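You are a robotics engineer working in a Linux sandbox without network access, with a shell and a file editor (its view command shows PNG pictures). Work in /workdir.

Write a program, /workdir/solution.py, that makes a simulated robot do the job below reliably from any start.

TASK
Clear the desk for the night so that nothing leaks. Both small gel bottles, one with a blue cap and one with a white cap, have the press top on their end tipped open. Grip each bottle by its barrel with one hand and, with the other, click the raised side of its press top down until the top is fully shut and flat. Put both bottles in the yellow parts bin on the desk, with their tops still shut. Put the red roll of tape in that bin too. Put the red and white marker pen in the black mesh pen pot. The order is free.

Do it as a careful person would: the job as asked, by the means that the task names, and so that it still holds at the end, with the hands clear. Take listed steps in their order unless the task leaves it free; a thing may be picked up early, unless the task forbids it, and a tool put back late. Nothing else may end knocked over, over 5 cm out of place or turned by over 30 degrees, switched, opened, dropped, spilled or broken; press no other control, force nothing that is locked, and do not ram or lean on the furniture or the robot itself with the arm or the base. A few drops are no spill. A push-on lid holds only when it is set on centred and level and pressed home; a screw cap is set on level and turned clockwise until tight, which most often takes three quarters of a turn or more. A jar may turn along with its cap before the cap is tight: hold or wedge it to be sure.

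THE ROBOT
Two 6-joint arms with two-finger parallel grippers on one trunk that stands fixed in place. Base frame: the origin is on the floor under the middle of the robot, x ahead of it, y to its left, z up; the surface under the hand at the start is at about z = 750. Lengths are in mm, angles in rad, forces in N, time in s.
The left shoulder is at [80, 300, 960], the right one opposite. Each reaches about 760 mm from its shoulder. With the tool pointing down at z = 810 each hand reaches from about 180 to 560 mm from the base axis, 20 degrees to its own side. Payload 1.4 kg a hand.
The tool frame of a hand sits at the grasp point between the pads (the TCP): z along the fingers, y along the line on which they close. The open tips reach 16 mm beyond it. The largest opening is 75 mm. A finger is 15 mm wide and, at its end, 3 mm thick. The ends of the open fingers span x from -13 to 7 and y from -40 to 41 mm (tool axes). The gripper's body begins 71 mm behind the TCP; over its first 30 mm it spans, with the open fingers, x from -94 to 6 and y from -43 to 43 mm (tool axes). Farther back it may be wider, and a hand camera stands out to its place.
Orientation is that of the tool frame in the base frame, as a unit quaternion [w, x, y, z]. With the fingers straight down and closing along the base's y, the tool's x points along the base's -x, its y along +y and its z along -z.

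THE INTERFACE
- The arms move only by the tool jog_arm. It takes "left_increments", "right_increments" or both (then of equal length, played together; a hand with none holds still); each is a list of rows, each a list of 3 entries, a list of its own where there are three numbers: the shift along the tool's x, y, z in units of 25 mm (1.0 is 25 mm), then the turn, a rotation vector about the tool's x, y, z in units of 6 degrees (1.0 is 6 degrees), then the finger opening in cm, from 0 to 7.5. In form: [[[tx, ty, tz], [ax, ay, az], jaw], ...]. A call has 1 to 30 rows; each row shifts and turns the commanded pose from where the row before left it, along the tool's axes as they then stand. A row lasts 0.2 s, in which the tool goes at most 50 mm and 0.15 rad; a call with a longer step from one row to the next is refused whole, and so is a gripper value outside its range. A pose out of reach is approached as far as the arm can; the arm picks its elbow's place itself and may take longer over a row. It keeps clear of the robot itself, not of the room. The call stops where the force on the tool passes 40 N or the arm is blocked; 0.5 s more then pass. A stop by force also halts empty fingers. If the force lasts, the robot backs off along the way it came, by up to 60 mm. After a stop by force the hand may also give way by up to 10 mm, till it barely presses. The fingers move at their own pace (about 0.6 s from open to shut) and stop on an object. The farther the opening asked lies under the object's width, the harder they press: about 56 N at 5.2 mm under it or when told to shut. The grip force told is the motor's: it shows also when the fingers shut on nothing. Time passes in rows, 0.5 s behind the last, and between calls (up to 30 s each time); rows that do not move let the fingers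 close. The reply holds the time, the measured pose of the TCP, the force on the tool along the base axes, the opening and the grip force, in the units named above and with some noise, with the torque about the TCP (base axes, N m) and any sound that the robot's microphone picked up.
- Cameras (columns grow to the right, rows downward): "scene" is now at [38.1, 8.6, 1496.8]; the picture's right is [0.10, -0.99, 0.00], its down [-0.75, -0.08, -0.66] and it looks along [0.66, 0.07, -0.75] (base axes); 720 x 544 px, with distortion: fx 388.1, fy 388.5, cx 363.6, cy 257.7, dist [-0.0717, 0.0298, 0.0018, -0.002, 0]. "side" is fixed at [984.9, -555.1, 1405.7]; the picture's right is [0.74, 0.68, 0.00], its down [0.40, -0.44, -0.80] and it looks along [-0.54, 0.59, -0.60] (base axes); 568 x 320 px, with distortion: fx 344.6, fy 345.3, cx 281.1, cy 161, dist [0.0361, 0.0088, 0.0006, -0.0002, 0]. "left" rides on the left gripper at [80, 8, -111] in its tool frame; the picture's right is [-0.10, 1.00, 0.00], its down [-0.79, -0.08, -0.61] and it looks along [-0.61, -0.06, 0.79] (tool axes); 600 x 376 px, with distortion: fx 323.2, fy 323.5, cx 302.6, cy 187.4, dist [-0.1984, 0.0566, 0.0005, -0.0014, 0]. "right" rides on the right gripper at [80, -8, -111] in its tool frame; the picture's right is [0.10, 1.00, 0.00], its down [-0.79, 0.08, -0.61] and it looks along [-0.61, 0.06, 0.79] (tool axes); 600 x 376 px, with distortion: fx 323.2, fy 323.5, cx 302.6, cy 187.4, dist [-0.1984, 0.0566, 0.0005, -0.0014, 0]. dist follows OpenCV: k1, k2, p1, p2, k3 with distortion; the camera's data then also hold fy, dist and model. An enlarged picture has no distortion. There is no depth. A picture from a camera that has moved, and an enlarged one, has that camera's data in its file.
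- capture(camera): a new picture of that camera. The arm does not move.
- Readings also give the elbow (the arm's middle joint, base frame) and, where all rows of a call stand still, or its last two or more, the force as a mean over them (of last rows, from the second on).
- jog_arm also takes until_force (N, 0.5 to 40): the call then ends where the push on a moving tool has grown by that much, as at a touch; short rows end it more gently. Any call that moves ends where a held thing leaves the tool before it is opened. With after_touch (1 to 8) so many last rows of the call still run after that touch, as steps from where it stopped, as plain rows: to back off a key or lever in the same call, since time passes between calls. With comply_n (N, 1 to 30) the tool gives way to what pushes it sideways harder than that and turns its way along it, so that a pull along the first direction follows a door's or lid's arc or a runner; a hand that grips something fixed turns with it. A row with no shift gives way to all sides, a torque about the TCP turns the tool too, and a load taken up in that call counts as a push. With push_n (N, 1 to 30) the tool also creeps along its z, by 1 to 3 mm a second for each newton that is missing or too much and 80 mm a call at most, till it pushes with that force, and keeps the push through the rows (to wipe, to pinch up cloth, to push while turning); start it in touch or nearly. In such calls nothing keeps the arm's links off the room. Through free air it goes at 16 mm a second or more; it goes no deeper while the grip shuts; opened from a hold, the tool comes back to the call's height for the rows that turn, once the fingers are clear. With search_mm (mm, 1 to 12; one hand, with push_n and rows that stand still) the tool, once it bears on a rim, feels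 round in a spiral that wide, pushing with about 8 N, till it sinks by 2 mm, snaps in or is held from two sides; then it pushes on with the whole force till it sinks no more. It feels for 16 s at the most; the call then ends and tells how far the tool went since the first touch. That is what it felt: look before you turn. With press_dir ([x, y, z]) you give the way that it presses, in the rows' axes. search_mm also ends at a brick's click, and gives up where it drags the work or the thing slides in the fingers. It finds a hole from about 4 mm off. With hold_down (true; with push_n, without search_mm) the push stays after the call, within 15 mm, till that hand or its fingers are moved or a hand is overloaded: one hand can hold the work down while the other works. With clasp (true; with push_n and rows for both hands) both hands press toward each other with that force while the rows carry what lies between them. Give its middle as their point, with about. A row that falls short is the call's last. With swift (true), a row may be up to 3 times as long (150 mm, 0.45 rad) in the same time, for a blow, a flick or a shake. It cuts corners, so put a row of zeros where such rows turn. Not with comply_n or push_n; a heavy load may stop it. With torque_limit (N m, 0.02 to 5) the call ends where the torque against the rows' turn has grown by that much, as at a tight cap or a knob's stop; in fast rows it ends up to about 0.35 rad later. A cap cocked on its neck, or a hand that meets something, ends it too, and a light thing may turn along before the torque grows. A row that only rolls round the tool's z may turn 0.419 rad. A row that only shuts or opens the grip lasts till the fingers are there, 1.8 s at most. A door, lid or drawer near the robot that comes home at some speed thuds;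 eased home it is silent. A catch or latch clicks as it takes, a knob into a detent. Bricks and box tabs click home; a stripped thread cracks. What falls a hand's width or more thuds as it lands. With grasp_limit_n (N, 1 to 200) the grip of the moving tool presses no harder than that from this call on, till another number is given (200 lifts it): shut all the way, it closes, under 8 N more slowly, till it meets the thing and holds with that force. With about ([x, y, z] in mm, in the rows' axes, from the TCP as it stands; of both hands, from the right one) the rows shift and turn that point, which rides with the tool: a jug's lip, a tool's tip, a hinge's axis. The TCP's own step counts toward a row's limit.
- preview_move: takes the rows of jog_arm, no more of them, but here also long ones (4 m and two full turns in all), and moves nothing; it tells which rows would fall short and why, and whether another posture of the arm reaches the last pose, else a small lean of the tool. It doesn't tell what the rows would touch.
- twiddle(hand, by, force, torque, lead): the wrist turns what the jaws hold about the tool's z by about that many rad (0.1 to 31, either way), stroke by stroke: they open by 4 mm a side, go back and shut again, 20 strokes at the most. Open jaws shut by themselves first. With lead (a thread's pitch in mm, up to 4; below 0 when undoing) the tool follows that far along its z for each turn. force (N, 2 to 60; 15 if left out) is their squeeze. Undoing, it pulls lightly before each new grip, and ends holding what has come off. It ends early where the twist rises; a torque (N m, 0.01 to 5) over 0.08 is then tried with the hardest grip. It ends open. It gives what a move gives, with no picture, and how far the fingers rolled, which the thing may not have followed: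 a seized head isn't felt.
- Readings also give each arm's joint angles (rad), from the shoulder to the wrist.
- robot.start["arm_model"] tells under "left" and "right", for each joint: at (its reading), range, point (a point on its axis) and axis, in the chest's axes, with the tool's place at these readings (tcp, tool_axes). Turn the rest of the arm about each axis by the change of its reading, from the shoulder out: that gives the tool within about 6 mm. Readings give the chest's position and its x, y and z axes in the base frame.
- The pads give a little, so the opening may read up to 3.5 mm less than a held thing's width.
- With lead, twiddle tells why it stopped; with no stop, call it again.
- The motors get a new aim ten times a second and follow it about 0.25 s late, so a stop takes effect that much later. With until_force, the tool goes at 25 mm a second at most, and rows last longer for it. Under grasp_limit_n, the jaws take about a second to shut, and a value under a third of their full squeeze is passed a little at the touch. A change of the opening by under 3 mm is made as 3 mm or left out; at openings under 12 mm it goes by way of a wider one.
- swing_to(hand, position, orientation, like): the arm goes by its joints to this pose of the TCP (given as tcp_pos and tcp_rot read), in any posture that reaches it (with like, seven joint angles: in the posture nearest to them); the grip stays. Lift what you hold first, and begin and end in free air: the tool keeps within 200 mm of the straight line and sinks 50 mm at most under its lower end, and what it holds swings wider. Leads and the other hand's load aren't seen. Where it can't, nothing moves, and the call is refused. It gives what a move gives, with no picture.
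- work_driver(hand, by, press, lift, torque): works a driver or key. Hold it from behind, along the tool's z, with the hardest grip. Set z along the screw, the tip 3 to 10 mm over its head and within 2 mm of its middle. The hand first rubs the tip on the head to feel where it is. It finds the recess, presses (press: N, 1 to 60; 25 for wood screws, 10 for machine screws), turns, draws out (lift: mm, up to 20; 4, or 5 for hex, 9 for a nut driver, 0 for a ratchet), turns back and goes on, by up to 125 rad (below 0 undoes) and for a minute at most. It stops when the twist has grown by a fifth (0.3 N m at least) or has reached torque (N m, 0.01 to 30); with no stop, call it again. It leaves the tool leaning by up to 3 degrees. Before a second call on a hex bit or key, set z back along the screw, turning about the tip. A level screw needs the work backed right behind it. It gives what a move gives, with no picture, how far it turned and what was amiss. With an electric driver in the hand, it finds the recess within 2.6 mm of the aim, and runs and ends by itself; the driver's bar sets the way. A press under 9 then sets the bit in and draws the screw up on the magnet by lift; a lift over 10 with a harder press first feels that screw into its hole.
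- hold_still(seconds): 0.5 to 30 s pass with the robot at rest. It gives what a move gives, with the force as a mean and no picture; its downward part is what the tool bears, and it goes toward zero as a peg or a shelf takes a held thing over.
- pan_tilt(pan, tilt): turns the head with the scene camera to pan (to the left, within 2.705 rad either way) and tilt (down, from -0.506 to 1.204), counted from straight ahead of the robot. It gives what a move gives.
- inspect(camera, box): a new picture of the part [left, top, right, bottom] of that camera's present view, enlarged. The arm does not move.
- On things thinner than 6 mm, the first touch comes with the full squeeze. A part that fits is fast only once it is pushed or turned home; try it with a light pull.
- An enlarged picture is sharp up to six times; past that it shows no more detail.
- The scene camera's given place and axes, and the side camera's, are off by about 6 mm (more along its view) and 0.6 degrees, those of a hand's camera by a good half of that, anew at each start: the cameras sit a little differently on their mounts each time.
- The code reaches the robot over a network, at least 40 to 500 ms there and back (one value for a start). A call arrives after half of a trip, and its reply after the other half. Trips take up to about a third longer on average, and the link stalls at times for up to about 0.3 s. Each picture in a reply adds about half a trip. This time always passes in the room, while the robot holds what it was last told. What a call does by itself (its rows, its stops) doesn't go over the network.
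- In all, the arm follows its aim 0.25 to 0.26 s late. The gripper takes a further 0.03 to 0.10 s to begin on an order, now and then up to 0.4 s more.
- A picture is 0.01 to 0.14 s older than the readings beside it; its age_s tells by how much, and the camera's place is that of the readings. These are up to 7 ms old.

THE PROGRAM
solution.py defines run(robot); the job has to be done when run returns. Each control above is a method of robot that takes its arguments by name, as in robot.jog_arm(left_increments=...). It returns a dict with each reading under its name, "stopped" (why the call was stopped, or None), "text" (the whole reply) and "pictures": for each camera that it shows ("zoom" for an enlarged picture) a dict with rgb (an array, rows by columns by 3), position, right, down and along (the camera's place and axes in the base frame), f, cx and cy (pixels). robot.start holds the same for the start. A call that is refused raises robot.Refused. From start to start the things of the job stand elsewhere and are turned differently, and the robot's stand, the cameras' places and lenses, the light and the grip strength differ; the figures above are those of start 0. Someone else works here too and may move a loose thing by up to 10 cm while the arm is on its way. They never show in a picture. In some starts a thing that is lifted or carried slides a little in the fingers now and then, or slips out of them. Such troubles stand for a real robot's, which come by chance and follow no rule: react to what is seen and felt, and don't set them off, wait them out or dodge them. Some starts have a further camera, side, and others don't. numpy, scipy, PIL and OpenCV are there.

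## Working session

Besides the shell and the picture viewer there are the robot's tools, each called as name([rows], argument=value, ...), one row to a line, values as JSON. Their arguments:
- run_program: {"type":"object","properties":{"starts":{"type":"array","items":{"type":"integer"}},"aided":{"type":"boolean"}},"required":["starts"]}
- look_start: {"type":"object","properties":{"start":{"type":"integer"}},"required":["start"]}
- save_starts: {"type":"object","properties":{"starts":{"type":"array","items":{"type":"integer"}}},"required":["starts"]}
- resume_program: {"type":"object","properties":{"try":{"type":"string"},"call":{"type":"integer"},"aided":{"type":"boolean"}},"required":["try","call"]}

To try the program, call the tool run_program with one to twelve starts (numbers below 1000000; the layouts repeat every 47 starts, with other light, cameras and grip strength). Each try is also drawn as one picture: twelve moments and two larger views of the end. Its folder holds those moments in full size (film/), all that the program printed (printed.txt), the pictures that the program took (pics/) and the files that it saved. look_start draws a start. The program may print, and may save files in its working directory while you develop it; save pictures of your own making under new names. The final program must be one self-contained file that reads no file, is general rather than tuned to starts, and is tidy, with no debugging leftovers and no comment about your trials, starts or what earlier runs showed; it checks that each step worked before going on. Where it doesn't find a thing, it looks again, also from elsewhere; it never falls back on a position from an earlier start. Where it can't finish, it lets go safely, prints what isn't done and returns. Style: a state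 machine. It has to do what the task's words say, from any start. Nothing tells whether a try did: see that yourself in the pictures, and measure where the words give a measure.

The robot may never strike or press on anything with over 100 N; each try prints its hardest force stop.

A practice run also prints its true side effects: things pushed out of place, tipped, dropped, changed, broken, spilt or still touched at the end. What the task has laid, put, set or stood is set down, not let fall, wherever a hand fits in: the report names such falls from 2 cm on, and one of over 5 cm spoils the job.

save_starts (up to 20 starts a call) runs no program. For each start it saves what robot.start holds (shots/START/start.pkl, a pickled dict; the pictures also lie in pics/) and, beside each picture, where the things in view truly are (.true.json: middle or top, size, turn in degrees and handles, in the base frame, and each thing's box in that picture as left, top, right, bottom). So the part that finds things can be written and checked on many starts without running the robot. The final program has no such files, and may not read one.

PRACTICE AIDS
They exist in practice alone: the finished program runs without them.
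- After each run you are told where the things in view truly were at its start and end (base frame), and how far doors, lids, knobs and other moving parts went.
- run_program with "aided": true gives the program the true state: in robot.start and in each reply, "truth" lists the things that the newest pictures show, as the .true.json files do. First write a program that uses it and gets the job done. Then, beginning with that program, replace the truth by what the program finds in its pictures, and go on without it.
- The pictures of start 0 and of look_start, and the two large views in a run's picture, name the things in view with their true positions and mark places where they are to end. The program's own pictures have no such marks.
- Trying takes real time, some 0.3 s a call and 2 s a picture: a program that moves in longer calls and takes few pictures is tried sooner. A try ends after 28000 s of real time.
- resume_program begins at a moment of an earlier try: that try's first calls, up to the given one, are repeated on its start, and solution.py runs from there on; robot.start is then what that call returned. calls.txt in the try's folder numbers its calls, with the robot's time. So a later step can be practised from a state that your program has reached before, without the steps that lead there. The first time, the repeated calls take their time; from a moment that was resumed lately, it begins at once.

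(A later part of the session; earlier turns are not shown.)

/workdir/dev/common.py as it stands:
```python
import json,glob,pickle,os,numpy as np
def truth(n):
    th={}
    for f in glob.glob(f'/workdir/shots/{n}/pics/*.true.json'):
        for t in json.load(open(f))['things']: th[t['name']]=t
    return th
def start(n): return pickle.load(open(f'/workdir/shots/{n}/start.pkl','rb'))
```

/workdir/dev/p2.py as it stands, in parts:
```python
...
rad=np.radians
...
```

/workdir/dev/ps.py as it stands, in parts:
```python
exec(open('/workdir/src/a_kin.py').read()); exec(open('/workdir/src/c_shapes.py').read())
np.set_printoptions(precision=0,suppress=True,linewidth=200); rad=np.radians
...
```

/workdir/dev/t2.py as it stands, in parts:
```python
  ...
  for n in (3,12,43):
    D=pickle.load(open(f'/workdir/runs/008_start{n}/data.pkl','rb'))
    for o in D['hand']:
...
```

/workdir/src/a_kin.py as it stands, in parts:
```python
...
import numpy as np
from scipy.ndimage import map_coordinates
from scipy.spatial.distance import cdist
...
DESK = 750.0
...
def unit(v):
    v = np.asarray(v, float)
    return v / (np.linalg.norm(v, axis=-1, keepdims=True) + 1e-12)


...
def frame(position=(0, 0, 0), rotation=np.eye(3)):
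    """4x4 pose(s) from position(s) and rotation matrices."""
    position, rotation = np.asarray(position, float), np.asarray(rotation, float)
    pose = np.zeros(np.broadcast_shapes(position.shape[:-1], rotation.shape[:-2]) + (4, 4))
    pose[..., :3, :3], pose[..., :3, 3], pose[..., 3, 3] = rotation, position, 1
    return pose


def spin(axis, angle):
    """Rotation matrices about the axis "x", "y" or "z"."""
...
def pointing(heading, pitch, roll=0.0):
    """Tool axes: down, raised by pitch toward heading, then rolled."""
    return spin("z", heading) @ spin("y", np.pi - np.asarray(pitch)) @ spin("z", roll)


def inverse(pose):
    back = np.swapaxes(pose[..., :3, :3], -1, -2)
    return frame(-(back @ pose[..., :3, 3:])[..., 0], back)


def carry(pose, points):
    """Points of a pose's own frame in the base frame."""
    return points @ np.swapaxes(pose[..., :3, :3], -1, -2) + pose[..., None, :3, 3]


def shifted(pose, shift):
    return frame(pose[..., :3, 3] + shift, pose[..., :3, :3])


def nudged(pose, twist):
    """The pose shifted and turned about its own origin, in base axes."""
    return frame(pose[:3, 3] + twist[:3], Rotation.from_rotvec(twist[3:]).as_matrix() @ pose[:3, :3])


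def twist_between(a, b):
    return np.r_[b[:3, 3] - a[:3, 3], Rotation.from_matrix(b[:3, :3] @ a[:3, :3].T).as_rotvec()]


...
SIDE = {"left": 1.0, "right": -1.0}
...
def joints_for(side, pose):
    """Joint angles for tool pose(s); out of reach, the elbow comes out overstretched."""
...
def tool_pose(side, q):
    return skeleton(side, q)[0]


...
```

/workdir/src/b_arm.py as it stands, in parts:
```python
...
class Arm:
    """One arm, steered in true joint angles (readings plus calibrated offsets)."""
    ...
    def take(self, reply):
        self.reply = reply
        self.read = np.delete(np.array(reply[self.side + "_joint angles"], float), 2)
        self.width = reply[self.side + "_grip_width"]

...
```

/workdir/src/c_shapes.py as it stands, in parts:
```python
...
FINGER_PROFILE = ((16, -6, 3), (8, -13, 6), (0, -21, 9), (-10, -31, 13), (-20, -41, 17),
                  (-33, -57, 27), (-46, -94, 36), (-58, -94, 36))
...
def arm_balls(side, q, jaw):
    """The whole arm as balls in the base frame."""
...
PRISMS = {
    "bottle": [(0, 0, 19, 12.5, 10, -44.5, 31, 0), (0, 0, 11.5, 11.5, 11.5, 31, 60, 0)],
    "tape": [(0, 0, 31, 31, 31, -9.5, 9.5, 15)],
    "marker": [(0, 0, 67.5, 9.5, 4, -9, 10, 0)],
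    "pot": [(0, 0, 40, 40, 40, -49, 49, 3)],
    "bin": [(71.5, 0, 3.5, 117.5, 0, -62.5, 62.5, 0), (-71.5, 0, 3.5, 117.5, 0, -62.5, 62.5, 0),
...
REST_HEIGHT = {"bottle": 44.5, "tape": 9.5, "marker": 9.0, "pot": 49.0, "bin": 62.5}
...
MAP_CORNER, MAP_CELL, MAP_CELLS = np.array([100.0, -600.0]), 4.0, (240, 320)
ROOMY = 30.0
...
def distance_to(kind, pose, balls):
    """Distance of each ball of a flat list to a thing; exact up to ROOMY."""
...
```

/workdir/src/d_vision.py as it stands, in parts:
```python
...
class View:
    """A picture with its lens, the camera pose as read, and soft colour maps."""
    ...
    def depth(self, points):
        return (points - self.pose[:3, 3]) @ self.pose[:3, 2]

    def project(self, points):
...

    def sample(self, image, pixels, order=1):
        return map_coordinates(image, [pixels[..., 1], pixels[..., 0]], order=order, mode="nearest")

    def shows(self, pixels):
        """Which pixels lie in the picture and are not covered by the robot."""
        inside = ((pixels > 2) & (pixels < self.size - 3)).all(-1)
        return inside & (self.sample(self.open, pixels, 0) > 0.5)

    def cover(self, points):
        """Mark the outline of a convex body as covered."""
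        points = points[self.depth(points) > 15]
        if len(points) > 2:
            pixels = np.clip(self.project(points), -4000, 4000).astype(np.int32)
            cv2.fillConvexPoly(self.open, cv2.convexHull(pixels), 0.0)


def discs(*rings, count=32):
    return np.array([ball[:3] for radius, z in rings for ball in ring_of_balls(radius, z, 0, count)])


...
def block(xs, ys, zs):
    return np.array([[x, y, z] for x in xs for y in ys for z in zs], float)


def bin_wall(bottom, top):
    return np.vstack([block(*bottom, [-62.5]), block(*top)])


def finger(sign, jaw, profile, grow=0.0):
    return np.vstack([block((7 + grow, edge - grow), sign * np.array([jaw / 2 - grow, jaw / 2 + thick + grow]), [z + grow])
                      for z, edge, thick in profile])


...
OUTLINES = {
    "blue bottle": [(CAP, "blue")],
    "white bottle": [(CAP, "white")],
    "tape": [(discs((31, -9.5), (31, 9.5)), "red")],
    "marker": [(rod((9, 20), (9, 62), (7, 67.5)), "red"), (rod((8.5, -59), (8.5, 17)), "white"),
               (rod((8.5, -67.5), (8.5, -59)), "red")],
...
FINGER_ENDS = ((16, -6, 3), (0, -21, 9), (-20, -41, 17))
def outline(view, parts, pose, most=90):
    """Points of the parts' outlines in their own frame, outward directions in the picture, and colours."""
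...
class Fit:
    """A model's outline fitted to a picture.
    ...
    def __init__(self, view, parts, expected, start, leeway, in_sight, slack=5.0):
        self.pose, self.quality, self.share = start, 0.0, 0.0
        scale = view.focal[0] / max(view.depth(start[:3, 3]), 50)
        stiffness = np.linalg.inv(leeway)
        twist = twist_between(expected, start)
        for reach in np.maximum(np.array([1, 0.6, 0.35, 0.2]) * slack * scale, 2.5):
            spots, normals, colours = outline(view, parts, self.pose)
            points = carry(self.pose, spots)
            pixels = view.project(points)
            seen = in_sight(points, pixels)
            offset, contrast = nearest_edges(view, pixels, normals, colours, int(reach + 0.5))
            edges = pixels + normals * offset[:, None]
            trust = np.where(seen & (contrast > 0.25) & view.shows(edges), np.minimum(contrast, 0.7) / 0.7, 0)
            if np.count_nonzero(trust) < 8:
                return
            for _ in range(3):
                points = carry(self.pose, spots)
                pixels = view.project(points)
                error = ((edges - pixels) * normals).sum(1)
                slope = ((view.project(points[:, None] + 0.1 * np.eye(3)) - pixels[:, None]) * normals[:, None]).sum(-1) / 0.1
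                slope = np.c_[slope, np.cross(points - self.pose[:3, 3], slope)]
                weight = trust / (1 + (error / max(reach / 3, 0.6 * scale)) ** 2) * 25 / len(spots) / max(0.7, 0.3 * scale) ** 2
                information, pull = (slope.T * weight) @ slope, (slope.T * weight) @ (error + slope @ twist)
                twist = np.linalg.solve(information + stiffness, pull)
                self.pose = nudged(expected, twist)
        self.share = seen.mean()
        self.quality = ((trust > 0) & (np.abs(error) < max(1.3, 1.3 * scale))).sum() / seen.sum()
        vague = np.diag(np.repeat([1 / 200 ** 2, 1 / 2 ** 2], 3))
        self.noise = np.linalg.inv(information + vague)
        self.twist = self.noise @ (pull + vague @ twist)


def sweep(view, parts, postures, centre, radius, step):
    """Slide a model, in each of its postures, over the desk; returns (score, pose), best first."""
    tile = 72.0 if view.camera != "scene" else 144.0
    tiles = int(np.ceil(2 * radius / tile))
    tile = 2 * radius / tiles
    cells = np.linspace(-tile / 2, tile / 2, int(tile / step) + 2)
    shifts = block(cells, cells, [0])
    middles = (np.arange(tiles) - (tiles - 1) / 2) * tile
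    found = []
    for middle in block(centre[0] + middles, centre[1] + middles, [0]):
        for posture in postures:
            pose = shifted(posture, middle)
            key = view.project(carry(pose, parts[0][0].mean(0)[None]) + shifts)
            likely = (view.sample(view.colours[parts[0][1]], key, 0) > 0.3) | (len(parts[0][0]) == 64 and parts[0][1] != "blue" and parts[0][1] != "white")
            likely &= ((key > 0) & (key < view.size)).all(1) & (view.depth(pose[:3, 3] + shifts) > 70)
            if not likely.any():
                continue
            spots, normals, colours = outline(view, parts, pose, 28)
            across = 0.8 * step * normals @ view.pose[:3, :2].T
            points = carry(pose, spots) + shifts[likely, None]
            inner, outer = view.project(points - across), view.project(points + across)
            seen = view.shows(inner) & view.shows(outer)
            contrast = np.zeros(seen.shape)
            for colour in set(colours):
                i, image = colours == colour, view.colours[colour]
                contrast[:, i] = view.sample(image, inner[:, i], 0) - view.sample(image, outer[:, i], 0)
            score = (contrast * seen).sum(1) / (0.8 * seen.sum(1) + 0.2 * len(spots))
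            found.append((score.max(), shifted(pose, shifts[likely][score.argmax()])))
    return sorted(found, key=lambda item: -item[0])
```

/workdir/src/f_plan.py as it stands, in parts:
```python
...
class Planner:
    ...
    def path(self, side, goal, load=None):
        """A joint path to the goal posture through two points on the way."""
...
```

View /workdir/start0/pics/000_scene.png

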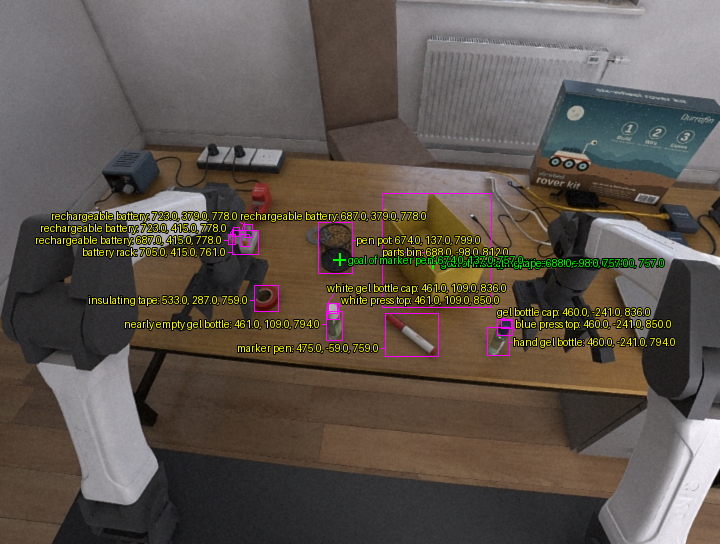

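```bash
cd /workdir; python3 -c "
import pickle
for n in (3,12,43):
    d=pickle.load(open(f'runs/008_start{n}/data.pkl','rb'))
    print(n,d.keys())
    for name,pic,tr in d['scene']: print('  scene',name,pic['rgb'].shape,round(pic['f']),pic.keys() if name==d['scene'][0][0] else '')
    for h in d['hand']: print('  hand',h['hand'],h['name'],h['pic']['rgb'].shape,type(h['read']),h.get('zoom') is not None)
    print(d['hand'][0]['read'].keys() if isinstance(d['hand'][0]['read'],dict) else d['hand'][0]['read'])
print(d['truth'])
" | cut -c1-900 | head -90; cat dev/p1.py | head -60
```

```text
3 dict_keys(['scene', 'hand', 'truth'])
  scene full (544, 720, 3) 319 dict_keys(['position', 'right', 'down', 'along', 'f', 'cx', 'cy', 'fy', 'dist', 'model', 'age_s', 'rgb'])
  scene wide (546, 720, 3) 500 
  scene hand gel bottle (546, 720, 3) 1887 
  scene nearly empty gel bottle (546, 720, 3) 1897 
  scene marker pen (546, 720, 3) 1898 
  scene insulating tape (546, 720, 3) 1882 
  scene pen pot (546, 720, 3) 1886 
  scene parts bin (546, 720, 3) 1188 
  hand left hand gel bottle (376, 600, 3) <class 'dict'> True
  hand left nearly empty gel bottle (376, 600, 3) <class 'dict'> True
  hand left pen pot (376, 600, 3) <class 'dict'> True
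  hand left parts bin (376, 600, 3) <class 'dict'> True
  hand left hand gel bottle (376, 600, 3) <class 'dict'> True
  hand left nearly empty gel bottle (376, 600, 3) <class 'dict'> True
  hand left insulating tape (376, 600, 3) <class 'dict'> True
  hand left pen pot (376, 600, 3) <class 'dict'> True
  hand left parts bin (376, 600, 3) <class 'dict'> True
  hand left nearly empty gel bottle (376, 600, 3) <class 'dict'> True
  hand left marker pen (376, 600, 3) <class 'dict'> True
  hand left pen pot (376, 600, 3) <class 'dict'> True
  hand right hand gel bottle (376, 600, 3) <class 'dict'> True
  hand right nearly empty gel bottle (376, 600, 3) <class 'dict'> True
  hand right marker pen (376, 600, 3) <class 'dict'> True
  hand right hand gel bottle (376, 600, 3) <class 'dict'> True
  hand right hand gel bottle (376, 600, 3) <class 'dict'> True
  hand right marker pen (376, 600, 3) <class 'dict'> True
  hand right parts bin (376, 600, 3) <class 'dict'> True
  hand right hand gel bottle (376, 600, 3) <class 'dict'> True
  hand right marker pen (376, 600, 3) <class 'dict'> True
  hand right parts bin (376, 600, 3) <class 'dict'> True
dict_keys(['left_tcp_pos', 'left_tcp_rot', 'left_force', 'left_mean force', 'left_ft_torque', 'left_grip_width', 'left_gripper_force', 'left_joint angles', 'left_elbow', "left joints allow a turn about the tool's z of"])
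12 dict_keys(['scene', 'hand', 'truth'])
  scene full (544, 720, 3) 382 dict_keys(['position', 'right', 'down', 'along', 'f', 'cx', 'cy', 'fy', 'dist', 'model', 'age_s', 'rgb'])
  scene wide (546, 720, 3) 605 
  scene hand gel bottle (546, 720, 3) 2244 
  scene nearly empty gel bottle (546, 720, 3) 2273 
  scene marker pen (546, 720, 3) 2221 
  scene insulating tape (546, 720, 3) 2270 
  scene pen pot (546, 720, 3) 2285 
  scene parts bin (546, 720, 3) 1428 
  hand left hand gel bottle (376, 600, 3) <class 'dict'> True
  hand left nearly empty gel bottle (376, 600, 3) <class 'dict'> True
  hand left pen pot (376, 600, 3) <class 'dict'> True
  hand left parts bin (376, 600, 3) <class 'dict'> True
  hand left nearly empty gel bottle (376, 600, 3) <class 'dict'> True
  hand left pen pot (376, 600, 3) <class 'dict'> True
  hand left nearly empty gel bottle (376, 600, 3) <class 'dict'> True
  hand left pen pot (376, 600, 3) <class 'dict'> True
  hand left parts bin (376, 600, 3) <class 'dict'> True
  hand left nearly empty gel bottle (376, 600, 3) <class 'dict'> True
  hand left pen pot (376, 600, 3) <class 'dict'> True
  hand left nearly empty gel bottle (376, 600, 3) <class 'dict'> True
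  hand right hand gel bottle (376, 600, 3) <class 'dict'> True
  hand right nearly empty gel bottle (376, 600, 3) <class 'dict'> True
  hand right marker pen (376, 600, 3) <class 'dict'> True
  hand right pen pot (376, 600, 3) <class 'dict'> True
  hand right hand gel bottle (376, 600, 3) <class 'dict'> True
  hand right nearly empty gel bottle (376, 600, 3) <class 'dict'> True
  hand right marker pen (376, 600, 3) <class 'dict'> True
  hand right pen pot (376, 600, 3) <class 'dict'> True
  hand right hand gel bottle (376, 600, 3) <class 'dict'> True
  hand right hand gel bottle (376, 600, 3) <class 'dict'> True
  hand right nearly empty gel bottle (376, 600, 3) <class 'dict'> True
  hand right marker pen (376, 600, 3) <class 'dict'> True
dict_keys(['left_tcp_pos', 'left_tcp_rot', 'left_force', 'left_mean force', 'left_ft_torque', 'left_grip_width', 'left_gripper_force', 'left_joint angles', 'left_elbow', "left joints allow a turn about the tool's z of"])
43 dict_keys(['scene', 'hand', 'truth'])
  scene full (544, 720, 3) 317 dict_keys(['position', 'right', 'down', 'along', 'f', 'cx', 'cy', 'fy', 'dist', 'model', 'age_s', 'rgb'])
  scene wide (546, 720, 3) 496 
  scene hand gel bottle (546, 720, 3) 1844 
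  scene nearly empty gel bottle (546, 720, 3) 1885 
  scene marker pen (546, 720, 3) 1867 
  scene insulating tape (546, 720, 3) 1889 
  scene pen pot (546, 720, 3) 1875 
  scene parts bin (546, 720, 3) 1174 
  hand left nearly empty gel bottle (376, 600, 3) <class 'dict'> True
  hand left pen pot (376, 600, 3) <class 'dict'> True
  hand left nearly empty gel bottle (376, 600, 3) <class 'dict'> True
  hand left insulating tape (376, 600, 3) <class 'dict'> True
  hand left pen pot (376, 600, 3) <class 'dict'> True
  hand left nearly empty gel bottle (376, 600, 3) <class 'dict'> True
  hand left insulating tape (376, 600, 3) <class 'dict'> True
  hand left nearly empty gel bottle (376, 600, 3) <class 'dict'> True
  hand left insulating tape (376, 600, 3) <class 'dict'> True
  hand left pen pot (376, 600, 3) <class 'dict'> True
  hand left nearly empty gel bottle (376, 600, 3) <class 'dict'> True
  hand left insulating tape (376, 600, 3) <class 'dict'> True
  hand right nearly empty gel bottle (376, 600, 3) <class 'dict'> True
  hand right nearly empty gel bottle (376, 600, 3) <class 'dict'> True
dict_keys(['left_tcp_pos', 'left_tcp_rot', 'left_force', 'left_mean force', 'left_ft_torque', 'left_grip_width', 'left_gripper_force', 'left_joint angles', 'left_elbow', "left joints allow a turn about the tool's z of"])
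import pickle
def TH(r): return {t['name']:t for t in r['truth']}
def proj(c,P):
    d=np.asarray(P,float)-c['position']; x=d@c['right']/(d@c['along']); y=d@c['down']/(d@c['along'])
    if 'dist' in c:
        k1,k2,p1,p2,k3=c['dist']; r2=x*x+y*y; f=1+k1*r2+k2*r2*r2+k3*r2**3
        x,y=x*f+2*p1*x*y+p2*(r2+2*x*x),y*f+p1*(r2+2*y*y)+2*p2*x*y
    return np.stack([c['cx']+c['f']*x,c['cy']+c.get('fy',c['f'])*y],-1)
def zoom(robot,cam,c,P,half):
    u,v=proj(c,P); H,W=c['rgb'].shape[:2]; hv=half*H/W
    u=min(max(u,half),W-half); v=min(max(v,hv),H-hv)
    return robot.inspect(camera=cam,box=[int(u-half),int(v-hv),int(u+half),int(v+hv)])
def run(robot):
    np.set_printoptions(precision=1,suppress=True,linewidth=200); rad=np.radians
    L=Arm(robot,'left',np.array([-0.0114,0.0517,-0.073,0.0779,0.025,0.0284])); R=Arm(robot,'right',np.array([0.0014,-0.0033,0.0065,0.0024,0.0096,-0.002]))
    log=[]
    def lg(a): log.append((a.side,a.aim.copy(),a.read.copy(),a.reply[a.side+'_force'],a.reply[a.side+'_ft_torque']))
    def tt(cam='scene'):
        r=robot.capture(camera=cam); t=TH(r)
        for n in ('nearly empty gel bottle','white press top'):
            if n in t: print('   ',n,{k:v for k,v in t[n].items() if k in('centre','yaw','tilt','now')})
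        return t,r['pictures'][cam]
    def J(a,T):
        q=joints_for(a.side,T); assert joint_room(q-a.offsets)>-.05,(q,); print('J',np.degrees(a.q),np.degrees(q),robot.preview_move(**{a.side+'_increments':a.rows([q-a.offsets])[0][:30]})['text'][:300]); a.follow([q]); lg(a); print(np.degrees(a.q)); assert np.abs(a.q-q).max()<.1,a.reply['text']
    L.resync(); R.resync(); print(L.reply['clock'])
    th=TH(robot.start); b=th['nearly empty gel bottle']; c=np.array(b['centre'][:2]+[843.])
    print(th['white press top'])
    R.glide(shifted(R.pose,[0,0,60]),20);L.glide(shifted(L.pose,[0,0,40]),20)
    # holder heading -105: bottle local x along -105 or 75
    d=wrap(rad(-105-b['yaw'])); G=frame(c,pointing(0,0,-rad(10)))
    L.jaw=50; J(L,shifted(G,[0,0,60])); print(L.glide(G,1.5)); lg(L); print(L.fingers(0,15),L.reply['left_gripper_force']); tt('left')
    L.glide(shifted(G,[0,0,25]),5)
    st=np.array([450,100,843.]); P=frame(st,spin('z',d)@G[:3,:3]); print(L.glide(shifted(P,[0,0,25]),2)); print(L.glide(P,1.5,10)); L.fingers(50); L.glide(shifted(P,[0,0,50]),10)
    t,_=tt('left'); b=t['nearly empty gel bottle']; c=np.array(b['centre'][:2]+[0.]); h=rad(b['yaw'])
    H=frame(c+[0,0,808],pointing(h,rad(50),np.pi)); A=shifted(H,-45*H[:3,2]+[0,0,10])
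    J(L,shifted(A,[0,0,90])); print(L.glide(A,3)); print(L.glide(H,1.5,15)); print(L.fingers(0,12),L.reply['left_gripper_force']); lg(L)
    t,pl=tt('left'); b=t['nearly empty gel bottle']; c=np.array(b['centre'][:2]+[0.]); h=rad(b['yaw']); y=spin('z',h)[:,1]
    Rp=pointing(h+np.pi,rad(30),0); tip=c+7*y+[0,0,864]
    Pp=frame(tip-Rp@np.array([7,0,16.]),Rp); print(joints_for('right',Pp))
    R.jaw=0; J(R,shifted(Pp,[0,-40,60])); print(robot.preview_move(right_increments=R.rows(R.line(shifted(Pp,[0,0,-30])))[0])['text'][:200])
    print(R.glide(Pp,1)); lg(R); t,pr=tt('right'); zoom(robot,'right',pr,tip,70); zoom(robot,'left',pl,tip,90)
    print(R.glide(shifted(Pp,[0,0,-7]),1.5,4))
    for i in range(7):
        s=R.push(np.array([0,0,-3.]),2); lg(R)
        print(i,carry(R.pose,np.array([[7,0,16.]]))[0]-c,R.reply['right_force'],L.reply['left_force'],s[s.find('heard'):][:40] if 'heard' in s else '')
        t=TH(zoom(robot,'left',pl,tip,90)); print('   ',t.get('white press top',{}).get('now'),t.get('nearly empty gel bottle',{}).get('tilt'))
    R.push(np.array([0,0,21.]),2); R.glide(shifted(Pp,[0,0,20]),5); t,pr=tt('right'); zoom(robot,'right',pr,tip,70); zoom(robot,'left',pl,tip,90)
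    print(L.fingers(0,200),L.reply['left_gripper_force']); tt()
    pickle.dump(log,open('log.pkl','wb')); print(R.reply['text'])
```

```bash
cd /workdir
python3 - <<'EOF'
import re
s=open('src/d_vision.py').read()
i=s.index('def sweep(')
s=s[:i]+'''def sweep(view, parts, postures, centre, radius, step):
    """Slide a model, in each of its postures, over the desk; returns (score, pose), best first."""
    tiles = int(np.ceil(2 * radius / (140.0 if view.camera == "scene" else 70.0)))
    tile = 2 * radius / tiles
    cells = np.linspace(-tile / 2, tile / 2, int(tile / step) + 2)
    shifts = block(cells, cells, [0])
    middles = (np.arange(tiles) - (tiles - 1) / 2) * tile
    key_points, key_colour = parts[0][0], view.colours[parts[0][1]]
    found = []
    for middle in block(centre[0] + middles, centre[1] + middles, [0]):
        best = (0.0, None)
        for pose in shifted(np.array(postures), middle):
            keys = carry(pose, key_points).mean(0) + shifts
            pixels = view.project(keys)
            ahead = view.depth(keys) > 70
            if not (ahead & view.shows(pixels) & (view.sample(key_colour, pixels, 0) > 0.3)).any():
                continue
            spots, normals, colours = outline(view, parts, pose, 28)
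            spots, across = carry(pose, spots), 0.8 * step * normals @ view.pose[:3, :2].T
            tried = shifts[ahead]
            for some in (slice(0, None, 5), slice(None)):
                points = spots[some] + tried[:, None]
                inner, outer = view.project(points - across[some]), view.project(points + across[some])
                seen = view.shows(inner) & view.shows(outer)
                contrast = np.zeros(seen.shape)
                for colour in set(colours[some]):
                    i, image = colours[some] == colour, view.colours[colour]
                    contrast[:, i] = view.sample(image, inner[:, i], 0) - view.sample(image, outer[:, i], 0)
                score = (contrast * seen).sum(1) / (0.8 * seen.sum(1) + 0.2 * seen.shape[1])
                tried = tried[np.argsort(-score)[:80]]
            if score.max() > best[0]:
                best = (score.max(), shifted(pose, tried[0]))
        if best[1] is not None:
            found.append(best)
    return sorted(found, key=lambda item: -item[0])
'''
s=s.replace('''    def sample(self, image, pixels, order=1):
        return map_coordinates(image, [pixels[..., 1], pixels[..., 0]], order=order, mode="nearest")
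''','''    def sample(self, image, pixels, order=1):
        if order == 0:
            column, row = np.moveaxis(np.clip(pixels + 0.5, 0, self.size - 1).astype(int), -1, 0)
            return image[row, column]
        return map_coordinates(image, [pixels[..., 1], pixels[..., 0]], order=1, mode="nearest")

    def scale(self, point):
        """Pixels to the millimetre at a point."""
        return self.focal[0] / max(self.depth(point), 50.0)
''')
s=s.replace("scale = view.focal[0] / max(view.depth(start[:3, 3]), 50)","scale = view.scale(start[:3, 3])")
open('src/d_vision.py','w').write(s)
EOF
cat > src/e_world.py <<'EOF'


# -------------------------------------------------------------- world model

ARM_SLOTS = {"left": slice(0, 12), "right": slice(12, 24)}
SCENE_SLOT = slice(24, 30)
JOINT_DOUBT = np.array([0.015, 0.025, 0.035, 0.035, 0.03, 0.055])
JOINT_DRIFT = np.array([0.0007, 0.001, 0.0015, 0.002, 0.002, 0.003])
MOUNT_DOUBT = np.array([2.5, 2.5, 4.0, 0.005, 0.005, 0.005])
MODEL_DOUBT = {"bottle": 0.6, "tape": 0.6, "marker": 0.7, "pot": 1.2, "bin": 2.0}
SWEEP_STEP = {"bottle": 3.0, "tape": 4.0, "marker": 4.0, "pot": 5.0, "bin": 8.0}
SURPRISE = 25.0
CLEARLY, FAINTLY = 0.62, 0.4
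YAWS = np.radians(np.arange(0, 360, 10))
WORK_AREA = np.array([560.0, 0.0, DESK]), 490.0


class Thing:
    """One of the things that the task names."""

    def __init__(self, name, slot):
        self.name, self.kind, self.slot = name, name.split()[-1], slot
        self.pose = self.home = self.holder = self.grip = self.inside = None
        self.seen = self.missed = self.shut = False
        self.votes = np.zeros(len(YAWS))
        self.false_places = []

    @property
    def upright(self):
        return self.pose[2, 2] > 0.8

    @property
    def parts(self):
        return OUTLINES[self.name]

    def postures(self):
        """The ways in which it may rest on the desk."""
        turns = spin("z", YAWS if self.kind in ("marker", "bin") else np.zeros(1))
        return frame((0, 0, DESK + REST_HEIGHT[self.kind]), turns)


class World:
    """Where the things are and how far off the arms' and cameras' readings are, in one Kalman filter."""

    def __init__(self, robot):
        self.errors = np.zeros(30)
        self.arms = {side: Arm(robot, side, self.errors[slot][:6]) for side, slot in ARM_SLOTS.items()}
        self.things = {name: Thing(name, slice(30 + 3 * i, 33 + 3 * i)) for i, name in enumerate(OUTLINES)}
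        doubt = [JOINT_DOUBT, MOUNT_DOUBT] * 2 + [2 * MOUNT_DOUBT, np.ones(3 * len(OUTLINES))]
        self.covariance = np.diag(np.concatenate(doubt) ** 2)
        self.clutter = np.full(MAP_CELLS, ROOMY + 60)
        self.inland = np.zeros(MAP_CELLS)

    def standing(self):
        return [thing for thing in self.things.values() if thing.pose is not None and thing.holder is None]

    def put(self, thing, pose, doubt, turn_doubt):
        """Give a thing a new pose, taking along what lies in it, and trust it by so much less."""
        for other in self.things.values():
            if other.inside is thing and other.pose is not None and thing.pose is not None:
                self.put(other, pose @ inverse(thing.pose) @ other.pose, doubt, turn_doubt)
        thing.pose = pose
        self.covariance[thing.slot, thing.slot] += np.diag([doubt, doubt, turn_doubt]) ** 2

    # ---- cameras

    def camera_pose(self, view, errors):
        if view.camera == "scene":
            return view.read @ nudged(np.eye(4), errors[SCENE_SLOT])
        offsets, mount = errors[ARM_SLOTS[view.camera]].reshape(2, 6)
        true, read = tool_pose(view.camera, np.array([view.joints + offsets, view.joints]))
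        return true @ inverse(read) @ view.read @ nudged(np.eye(4), mount)

    def prepare(self, view):
        """Place the view's camera as well as is known, and find how it depends on the errors."""
        view.pose = self.camera_pose(view, self.errors)
        view.slopes = np.zeros((6, len(self.covariance)))
        for i in range(30)[ARM_SLOTS.get(view.camera, SCENE_SLOT)]:
            view.slopes[:, i] = twist_between(view.pose, self.camera_pose(view, self.errors + 1e-5 * np.eye(30)[i])) / 1e-5

    def view(self, picture, camera):
        """Make a view of a new picture, with the robot and its loads masked."""
        view = View(picture, camera, self.arms[camera].read if camera in self.arms else None)
        self.prepare(view)
        for side, arm in self.arms.items():
            grow = 2.5 if side == camera else 9.0
            for sign in (1, -1):
                for profile in zip(FINGER_PROFILE, FINGER_PROFILE[1:]):
                    view.cover(carry(arm.pose, finger(sign, arm.width, profile, grow)))
            if side != camera:
                for *centre, radius in arm_balls(side, arm.q, arm.width):
                    view.cover(centre + discs((radius + grow, 0), count=10) @ view.pose[:3, :3].T)
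        for thing in self.things.values():
            if thing.holder:
                view.cover(carry(thing.holder.pose @ thing.grip, corners_of(thing.kind)))
        return view

    def apparent(self, view, point, slot=None):
        """How the pose at which something at a point shows depends on the filter's state."""
        shift, turn = view.slopes[:3], view.slopes[3:]
        slopes = -np.vstack([shift + np.cross(turn.T, point - view.pose[:3, 3]).T, turn])
        if slot:
            slopes[[0, 1, 5], slot] = np.eye(3)
        return slopes

    def in_sight(self, view, thing):
        """A test of which points are hidden neither by the robot nor by things other than this one."""
        def test(points, pixels):
            rays = points[:, None] + unit(view.pose[:3, 3] - points)[:, None] * np.arange(6, 190, 5)[:, None]
            balls = np.c_[rays.reshape(-1, 3), np.zeros(rays[..., 0].size)]
            seen = view.shows(pixels) & (view.depth(points) > 40)
            for other in self.standing():
                if other is not thing:
                    seen &= distance_to(other.kind, other.pose, balls).reshape(len(points), -1).min(1) > 2
            return seen
        return test

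    # ---- measuring

    def measure(self, view, thing, expected, start, covariance):
        """Fit a thing's outline; the fit also gets its slopes and the doubt in the model."""
        slopes = self.apparent(view, expected[:3, 3], thing.slot)
        ray = expected[:3, 3] - view.pose[:3, 3]
        doubt = np.diag(np.repeat([MODEL_DOUBT[thing.kind], 0.015], 3) ** 2)
        doubt[:3, :3] += 0.02 ** 2 * np.outer(ray, ray)
        leeway = slopes @ covariance @ slopes.T + 4 * doubt
        fit = Fit(view, thing.parts, expected, start, leeway, self.in_sight(view, thing), SWEEP_STEP[thing.kind] + 2)
        if fit.quality > 0:
            if thing.kind != "bin":
                axis = expected[:3, 0 if thing.kind == "marker" else 2]
                doubt[3:, 3:] += 100 * np.outer(axis, axis)
            fit.slopes, fit.noise = slopes, fit.noise + doubt
        return fit

    def measure_fingers(self, view):
        """Fit the outline of a hand's own fingertips, which tells how its camera is mounted."""
        arm = self.arms[view.camera]
        pose = tool_pose(arm.side, view.joints + arm.offsets)
        slopes = self.apparent(view, pose[:3, 3])
        slopes[:, ARM_SLOTS[arm.side]][:, :6] = 0
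        doubt = np.diag(np.repeat([0.6, 0.03], 3) ** 2)
        bare = copy.copy(view)
        bare.open = np.ones_like(view.open)
        parts = [(finger(sign, arm.width, FINGER_ENDS), "dark") for sign in (1, -1)]
        fit = Fit(bare, parts, pose, pose, slopes @ self.covariance @ slopes.T + doubt / 4,
                  lambda points, pixels: carry(inverse(pose), points)[:, 2] > FINGER_ENDS[-1][0] + 2, 6.0)
        if fit.quality > 0:
            fit.slopes, fit.noise = slopes, fit.noise + doubt
        return fit

    def weigh(self, fits):
        """The correction that the fits ask for and the covariance after it, leaving out those that disagree."""
        fits = dict(fits)
        while fits:
            slopes = np.vstack([fit.slopes for fit in fits.values()])
            twists = np.concatenate([fit.twist for fit in fits.values()])
            weight = np.linalg.inv(slopes @ self.covariance @ slopes.T + block_diag(*[fit.noise for fit in fits.values()]))
            pull = weight @ twists
            blocks = [slice(i, i + 6) for i in range(0, len(pull), 6)]
            surprise = [pull[i] @ np.linalg.solve(weight[i, i], pull[i]) for i in blocks]
            if max(surprise) < SURPRISE:
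                spread = self.covariance @ slopes.T
                return fits, spread @ pull, self.covariance - spread @ weight @ spread.T
            del fits[list(fits)[int(np.argmax(surprise))]]
        return fits, np.zeros(len(self.covariance)), self.covariance

    def correct(self, view, correction, covariance):
        self.errors += correction[:30]
        self.covariance = (covariance + covariance.T) / 2
        for thing in self.standing():
            x, y, yaw = correction[thing.slot]
            thing.pose = nudged(thing.pose, np.array([x, y, 0, 0, 0, yaw * (thing.kind in ("marker", "bin") or not thing.upright)]))
        self.prepare(view)

    def observe(self, view, fingers=False):
        """Update all that a view shows; each thing is marked as seen, missed or neither."""
        if view.camera in self.arms:
            slot = ARM_SLOTS[view.camera]
            self.covariance[slot, slot][:6, :6] += np.diag(JOINT_DRIFT ** 2)
        self.prepare(view)
        own = {"fingers": self.measure_fingers(view)} if fingers else {}
        correction, fits = np.zeros(len(self.covariance)), {}
        for first in (True, False):
            for thing in self.standing():
                slopes = self.apparent(view, thing.pose[:3, 3], thing.slot)
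                start = nudged(thing.pose, slopes @ correction)
                doubt = np.sqrt(np.trace(slopes[:2] @ self.covariance @ slopes[:2].T))
                if first and doubt > 3:
                    found = sweep(view, thing.parts, [shifted(start, -start[:3, 3] * [1, 1, 0])], start[:3, 3],
                                  min(2.5 * doubt, 90), SWEEP_STEP[thing.kind])
                    start = found[0][1] if found else start
                if first or thing not in used:
                    fits[thing] = self.measure(view, thing, thing.pose, start, self.covariance)
            used, correction, covariance = self.weigh(
                {key: fit for key, fit in {**own, **fits}.items() if fit.quality > 0.5 and fit.share > 0.3})
        self.correct(view, correction, covariance)
        for thing in self.things.values():
            fit = fits.get(thing)
            thing.seen = thing in used
            thing.missed = bool(fit) and not thing.seen and fit.share > 0.55
        return fits, used

    def find(self, view, thing, centre, radius):
        """Search a view for a thing whose place is not known; tells whether it is there."""
        covariance = self.covariance.copy()
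        covariance[thing.slot, thing.slot] += np.diag([8.0, 8.0, 0.2]) ** 2
        best, best_score = None, 0.0
        for score, pose in sweep(view, thing.parts, thing.postures(), centre, radius, SWEEP_STEP[thing.kind])[:5]:
            if any(np.linalg.norm(pose[:2, 3] - place) < 20 for place in thing.false_places):
                continue
            fit = self.measure(view, thing, pose, pose, covariance)
            print("      cand", thing.name, pose[:2, 3].round(), "%.2f q %.2f share %.2f" % (score, fit.quality, fit.share))
            if fit.quality > CLEARLY and fit.share > 0.5 and score + fit.quality > best_score:
                best, best_score = (pose, fit), score + fit.quality
        if best is None:
            return False
        self.put(thing, best[0], 30.0, 0.3)
        used, correction, covariance = self.weigh({thing: best[1]})
        self.correct(view, correction, covariance)
        thing.seen, thing.missed = True, False
        return True
EOF
python3 - <<'EOF'
s=open('/workdir/src/a_kin.py').read()
s=s.replace("from scipy.ndimage","from scipy.linalg import block_diag\nfrom scipy.ndimage")
open('/workdir/src/a_kin.py','w').write(s)
s=open('/workdir/src/d_vision.py').read()
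s=s.replace('''def bin_wall(''','''def corners_of(kind):
    return np.vstack([block((x - half_x, x + half_x), (y - half_y, y + half_y), (low, high))
                      for x, y, half_x, half_y, _, low, high, _ in PRISMS[kind]])


def bin_wall(''')
s=s.replace('''            if np.count_nonzero(trust) < 8:
                return''','''            self.share = seen.mean()
            if np.count_nonzero(trust) < 8:
                return''').replace('''        self.share = seen.mean()
        self.quality = (''','''        self.quality = (''')
open('/workdir/src/d_vision.py','w').write(s)
EOF
cat > dev/lib.py <<'EOF'
import sys,time,pickle,glob,os; sys.path.insert(0,'/workdir/dev')
for f in sorted(glob.glob('/workdir/src/*.py')): exec(compile(open(f).read(),f,'exec'))
np.set_printoptions(precision=1,suppress=True,linewidth=220); rad=np.radians
TRUE={'blue bottle':'hand gel bottle','white bottle':'nearly empty gel bottle','tape':'insulating tape','marker':'marker pen','pot':'pen pot','bin':'parts bin'}
def TH(t): return t if isinstance(t,dict) else {x['name']:x for x in t}
def draw(view,w,extra=()):
    im=view.rgb.copy(); im[view.open<.5]=im[view.open<.5]//2+np.array([0,0,60],np.uint8)
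    for t in w.standing():
        if view.depth(t.pose[:3,3])<40: continue
        sp,n,c=outline(view,t.parts,t.pose)
        for u,v in view.project(carry(t.pose,sp)):
            if abs(u)<3000 and abs(v)<3000: cv2.circle(im,(int(u+.5),int(v+.5)),1,(0,255,0) if t.seen else (255,0,255),-1)
    for parts,pose in extra:
        sp,n,c=outline(view,parts,pose)
        for u,v in view.project(carry(pose,sp)): cv2.circle(im,(int(u+.5),int(v+.5)),1,(0,255,255),-1)
    return im
def save(path,ims,cols=2,scale=1):
    h=max(i.shape[0] for i in ims); w=max(i.shape[1] for i in ims); rows=-(-len(ims)//cols)
    out=np.zeros((h*rows,w*cols,3),np.uint8)
    for k,i in enumerate(ims): out[k//cols*h:k//cols*h+i.shape[0],k%cols*w:k%cols*w+i.shape[1]]=i
    cv2.imwrite(path,cv2.resize(out[...,::-1],None,fx=scale,fy=scale,interpolation=cv2.INTER_AREA))
EOF
cat > dev/w1.py <<'EOF'
exec(open('/workdir/dev/lib.py').read())
from common import start
n=int(sys.argv[1]); d=pickle.load(open(f'/workdir/runs/008_start{n}/data.pkl','rb'))
class R: pass
r=R(); r.start=start(n); w=World(r)
first={s:w.view(r.start['pictures'][s],s) for s in SIDE}
park={s:joints_for(s,frame([380,400*SIDE[s],1060],pointing(rad(15)*SIDE[s],rad(35)))) for s in SIDE}
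for s,a in w.arms.items(): a.read=park[s]
def err(tr):
    tr=TH(tr); return ' '.join('%s%s'%(k[:2],t.pose[:2,3]-tr[TRUE[k]]['centre'][:2]) for k,t in w.things.items() if t.pose is not None and TRUE[k] in tr)
name,pic,tr=d['scene'][1]; v=w.view(pic,'scene')
for k in ['bin','pot','tape','marker','blue bottle','white bottle']:
    t0=time.time(); ok=w.find(v,w.things[k],*WORK_AREA); print(k,ok,TH(d['truth'])[TRUE[k]]['centre'],'%.1fs'%(time.time()-t0))
print(err(d['truth'])); ims=[draw(v,w)]
def obs(v,label,tr,fingers=False):
    t0=time.time(); fits,used=w.observe(v,fingers)
    print(label[:12],'%.1fs'%(time.time()-t0),' '.join('%s:%.2f/%.2f%s'%(t.name[:2],f.quality,f.share,'' if t in used else '!') for t,f in fits.items() if f.share>0.1),'F' if 'fingers' in used else '','|',err(tr))
    ex=[]
    if fingers: a=w.arms[v.camera]; ex=[([(finger(s,a.width,FINGER_ENDS),'dark') for s in (1,-1)],tool_pose(a.side,v.joints+a.offsets))]
    ims.append(draw(v,w,ex))
for name,pic,tr in d['scene'][2:4]: obs(w.view(pic,'scene'),name,tr)
for s in SIDE: obs(first[s],s,d['truth'],True)
for h in d['hand']:
    s=h['hand']
    for k,a in w.arms.items(): a.read=park[k]
    w.arms[s].take(h['read']); obs(w.view(h['pic'],s),s+' '+h['name'],{**TH(d['truth']),**TH(h['truth'])},True)
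np.set_printoptions(precision=3); print(w.errors.reshape(5,6))
save('/workdir/view/w1.png',ims[:1]+ims[3:8],3,.75)
EOF
export OMP_NUM_THREADS=1; python3 dev/w1.py 12
```

```text
      cand bin [700. 117.] 0.86 q 0.93 share 1.00
      cand bin [778. 124.] 0.36 q 0.43 share 1.00
      cand bin [630. 109.] 0.35 q 0.40 share 1.00
      cand bin [754.  70.] 0.29 q 0.30 share 1.00
      cand bin [770.  70.] 0.26 q 0.26 share 1.00
bin True [688.0, 115.0, 812.0] 1.8s
      cand pot [533.  70.] 0.55 q 0.52 share 1.00
      cand pot [533.  70.] 0.52 q 0.52 share 1.00
      cand pot [138.  17.] 0.42 q 0.35 share 0.22
      cand pot [ 601. -268.] 0.40 q 0.33 share 1.00
      cand pot [138. 113.] 0.32 q 0.23 share 0.33
pot False [518.0, 66.0, 799.0] 0.2s
      cand tape [307.  97.] 0.93 q 0.89 share 1.00
      cand tape [498. 463.] 0.43 q 0.50 share 1.00
      cand tape [486. 474.] 0.38 q 0.51 share 1.00
      cand tape [ 642. -226.] 0.26 q 0.23 share 1.00
      cand tape [ 618. -257.] 0.24 q 0.19 share 1.00
tape True [297.0, 93.0, 759.0] 0.1s
      cand marker [ 599. -218.] 0.55 q 0.78 share 1.00
      cand marker [ 568. -194.] 0.49 q 0.52 share 1.00
      cand marker [397. 366.] 0.32 q 0.31 share 1.00
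      cand marker [ 669. -264.] 0.25 q 0.27 share 1.00
      cand marker [498. 455.] 0.23 q 0.18 share 1.00
marker True [583.0, -222.0, 759.0] 2.7s
      cand blue bottle [ 690. -100.] 0.42 q 0.76 share 1.00
blue bottle True [678.0, -110.0, 794.0] 0.0s
      cand white bottle [499. -25.] 0.80 q 0.84 share 1.00
      cand white bottle [ 561. -299.] 0.50 q 0.45 share 1.00
      cand white bottle [514. 234.] 0.48 q 0.42 share 1.00
      cand white bottle [ 535. -192.] 0.47 q 0.50 share 1.00
      cand white bottle [ 990. -141.] 0.44 q 0.35 share 1.00
white bottle True [488.0, -31.0, 794.0] 0.3s
bl[9.9 7.9] wh[8.5 6. ] ta[10.9  5.4] ma[12.4  8.3] bi[8.9 6.3]Traceback (most recent call last):
  File "/workdir/dev/w1.py", line 21, in <module>
    for name,pic,tr in d['scene'][2:4]: obs(w.view(pic,'scene'),name,tr)
                                        ~~~^^^^^^^^^^^^^^^^^^^^^^^^^^^^^
  File "/workdir/dev/w1.py", line 17, in obs
    print(label[:12],'%.1fs'%(time.time()-t0),' '.join('%s:%.2f/%.2f%s'%(t.name[:2],f.quality,f.share,'' if t in used else '!') for t,f in fits.items() if f.share>0.1),'F' if 'fingers' in used else '','|',err(tr))
                                                                                                                                                                                                             ~~~^^^^
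  File "/workdir/dev/w1.py", line 10, in err
    tr=TH(tr); return ' '.join('%s%s'%(k[:2],t.pose[:2,3]-tr[TRUE[k]]['centre'][:2]) for k,t in w.things.items() if t.pose is not None and TRUE[k] in tr)
  File "<string>", line 5, in TH
TypeError: 'NoneType' object is not iterable
```

```bash
cd /workdir; export OMP_NUM_THREADS=1; sed -i "s/obs(w.view(pic,'scene'),name,tr)/obs(w.view(pic,'scene'),name,d['truth'])/; s/\*\*TH(h\['truth'\])/**TH(h['truth'] or {})/" dev/w1.py; python3 dev/w1.py 12 | grep -v cand
```

```text
bin True [688.0, 115.0, 812.0] 1.6s
pot False [518.0, 66.0, 799.0] 0.1s
tape True [297.0, 93.0, 759.0] 0.1s
marker True [583.0, -222.0, 759.0] 2.1s
blue bottle True [678.0, -110.0, 794.0] 0.0s
white bottle True [488.0, -31.0, 794.0] 0.2s
bl[9.9 7.9] wh[8.5 6. ] ta[10.9  5.4] ma[12.4  8.3] bi[8.9 6.3]
hand gel bot 0.1s bl:0.72/1.00 wh:1.00/0.52 ma:0.82/0.56 bi:1.00/0.22!  | bl[10.   5.3] wh[9.3 2.1] ta[11.5  0.7] ma[13.9  4.1] bi[8.2 2.2]
nearly empty 0.1s wh:0.83/1.00  | bl[11.   5.8] wh[9.9 2.5] ta[12.6  1.3] ma[14.8  4.8] bi[9.4 2.7]
left 0.1s bi:0.82/0.35 F | bl[8.3 5.2] wh[7.8 2.1] ta[10.8  1. ] ma[12.1  4.3] bi[6.8 1.8]
right 0.2s wh:0.66/0.59 ma:0.74/0.56 bi:0.83/0.12! F | bl[3.8 1.1] wh[ 4.4 -1.6] ta[ 8.  -2.1] ma[7.4 0.7] bi[ 2.9 -2.6]
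left hand ge 0.1s bl:0.78/1.00 ma:0.51/1.00 F | bl[ 3.6 -1.7] wh[ 3.8 -4.8] ta[ 6.7 -6.2] ma[ 7.8 -2.8] bi[-0.8 -5.2]
left nearly  0.1s bl:0.82/1.00 wh:0.86/1.00 ta:1.00/0.18! bi:0.76/0.50 F | bl[10.  -2.9] wh[11.4 -3.3] ta[16.  -2.5] ma[12.8 -2.1] bi[ 7.9 -7.2]
left pen pot 0.1s bl:0.59/1.00 wh:0.95/0.48 bi:0.64/0.86 F | bl[12.2 -2.4] wh[11.7 -2.3] ta[15.4 -1.6] ma[14.3 -2.1] bi[ 9.4 -5.5]
left parts b 0.1s bl:0.91/1.00 ma:0.73/0.47 bi:0.90/0.84 F | bl[ 8.9 -0.6] wh[ 8.8 -1.3] ta[11.7 -0. ] ma[10.5 -0.8] bi[ 8.1 -1.9]
left nearly  0.1s bl:0.59/1.00 wh:0.75/1.00 ma:0.81/0.85 bi:0.69/0.16! F | bl[ 8.7 -0.4] wh[ 8.7 -1.1] ta[11.3  0.2] ma[10.1 -0.9] bi[ 7.6 -1.9]
left pen pot 0.1s bl:0.76/0.85 bi:0.73/0.69 F | bl[ 9.  -1.1] wh[ 8.9 -1.7] ta[11.3 -0.7] ma[10.7 -1.7] bi[ 7.  -2.6]
left nearly  0.1s bl:0.15/0.74! wh:0.00/0.14! ma:0.77/1.00 F | bl[10.4 -1.7] wh[ 9.8 -2.3] ta[11.7 -1. ] ma[11.6 -2.8] bi[ 8.7 -2.8]
left pen pot 0.1s wh:1.00/1.00 ma:0.70/1.00 bi:0.69/0.54 F | bl[ 9.5 -1. ] wh[ 8.4 -2.1] ta[10.  -1.5] ma[11.4 -2.6] bi[ 6.9 -2.3]
left parts b 0.1s bi:0.79/0.82 F | bl[ 9.9 -0.9] wh[ 8.6 -1.9] ta[10.3 -1.3] ma[11.7 -2.5] bi[ 7.7 -2.4]
left nearly  0.1s wh:0.96/1.00 ta:1.00/1.00 ma:0.67/0.72 bi:1.00/0.22! F | bl[ 9.  -0.3] wh[ 7.7 -1.3] ta[ 8.9 -1.5] ma[11.  -2.1] bi[ 6.8 -1.8]
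left pen pot 0.1s wh:0.76/1.00 ta:1.00/0.52 ma:0.66/0.46 bi:0.98/0.49 F | bl[ 8.2 -0.1] wh[ 6.9 -1.2] ta[ 6.6 -1.4] ma[10.  -2.2] bi[ 5.9 -1. ]
left nearly  0.1s bl:0.64/1.00 wh:0.78/1.00 ta:1.00/1.00 ma:0.59/0.33 bi:1.00/0.16! F | bl[ 7.  -0.1] wh[ 6.1 -1.1] ta[ 5.6 -1.8] ma[ 8.8 -2.1] bi[ 5.  -1.2]
right hand g 0.1s bl:0.69/1.00 ma:0.58/0.67 bi:0.59/0.40 F | bl[11.3  5.2] wh[9.  3.1] ta[7.6 1.1] ma[13.4  2.7] bi[7.1 4.7]
right nearly 0.1s wh:0.77/1.00 ta:0.00/0.74! ma:0.62/0.38 bi:0.86/0.23! F | bl[5.9 0.2] wh[5.  0.1] ta[4.9 0.1] ma[ 6.6 -1. ] bi[ 4.3 -0.8]
right marker 0.1s bl:0.55/1.00 ta:1.00/0.21! ma:0.81/1.00 bi:0.80/0.47 F | bl[6.5 0.3] wh[5.3 0.4] ta[5.2 0.5] ma[ 7.  -0.7] bi[ 4.7 -0.3]
right pen po 0.1s ta:1.00/0.43! ma:0.22/0.29! bi:0.35/0.44! F | bl[6.5 0.3] wh[5.2 0.4] ta[5.2 0.5] ma[ 6.9 -0.7] bi[ 4.7 -0.3]
right hand g 0.1s bl:0.52/1.00 wh:0.79/1.00 ma:0.44/0.40! bi:1.00/0.15! F | bl[7.2 1.5] wh[5.9 1.4] ta[5.6 1.2] ma[ 7.9 -0.1] bi[4.8 1.2]
right nearly 0.1s wh:0.70/1.00! ma:0.22/1.00! bi:0.56/0.41 F | bl[7.2 1.4] wh[6.  1.4] ta[5.6 1.3] ma[ 7.8 -0.1] bi[4.7 1.4]
right marker 0.1s bl:0.69/1.00 ma:0.66/1.00 bi:0.88/0.25! F | bl[7.2 2. ] wh[6.1 1.9] ta[5.7 1.6] ma[8.1 0.6] bi[4.8 1.8]
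right pen po 0.1s ta:1.00/0.41 bi:0.74/0.77 F | bl[6.7 1.4] wh[5.7 1.8] ta[5.4 3.1] ma[ 7.3 -0.1] bi[4.3 1.8]
right hand g 0.1s bl:0.66/1.00 wh:0.74/1.00 bi:0.94/0.61 F | bl[6.4 1.6] wh[5.5 1.9] ta[5.5 3.5] ma[7.  0.1] bi[3.9 1.8]
right hand g 0.1s bl:0.83/1.00 ma:0.49/0.71! F | bl[6.  2.1] wh[5.5 2.4] ta[5.6 4.1] ma[6.9 0.8] bi[3.6 2.3]
right nearly 0.1s wh:0.73/1.00 ta:0.00/0.59! ma:0.58/0.47 bi:0.89/0.55 F | bl[6.6 2.8] wh[6.  2.7] ta[5.9 4.3] ma[7.7 1.4] bi[3.7 3. ]
right marker 0.1s wh:0.22/1.00! ta:0.00/0.21! ma:0.59/1.00 bi:0.79/0.42 F | bl[5.9 2.2] wh[5.4 2.3] ta[5.4 4.2] ma[6.7 1.1] bi[3.5 2.3]
[[-0.006 -0.001 -0.025  0.03   0.015  0.074]
 [-1.432 -7.776 10.914 -0.019 -0.003 -0.   ]
 [-0.014 -0.003 -0.011  0.006 -0.037 -0.035]
 [-3.428 -5.806  8.345 -0.019 -0.004 -0.002]
 [-5.229 -0.239 -4.366 -0.005  0.006  0.008]]
```

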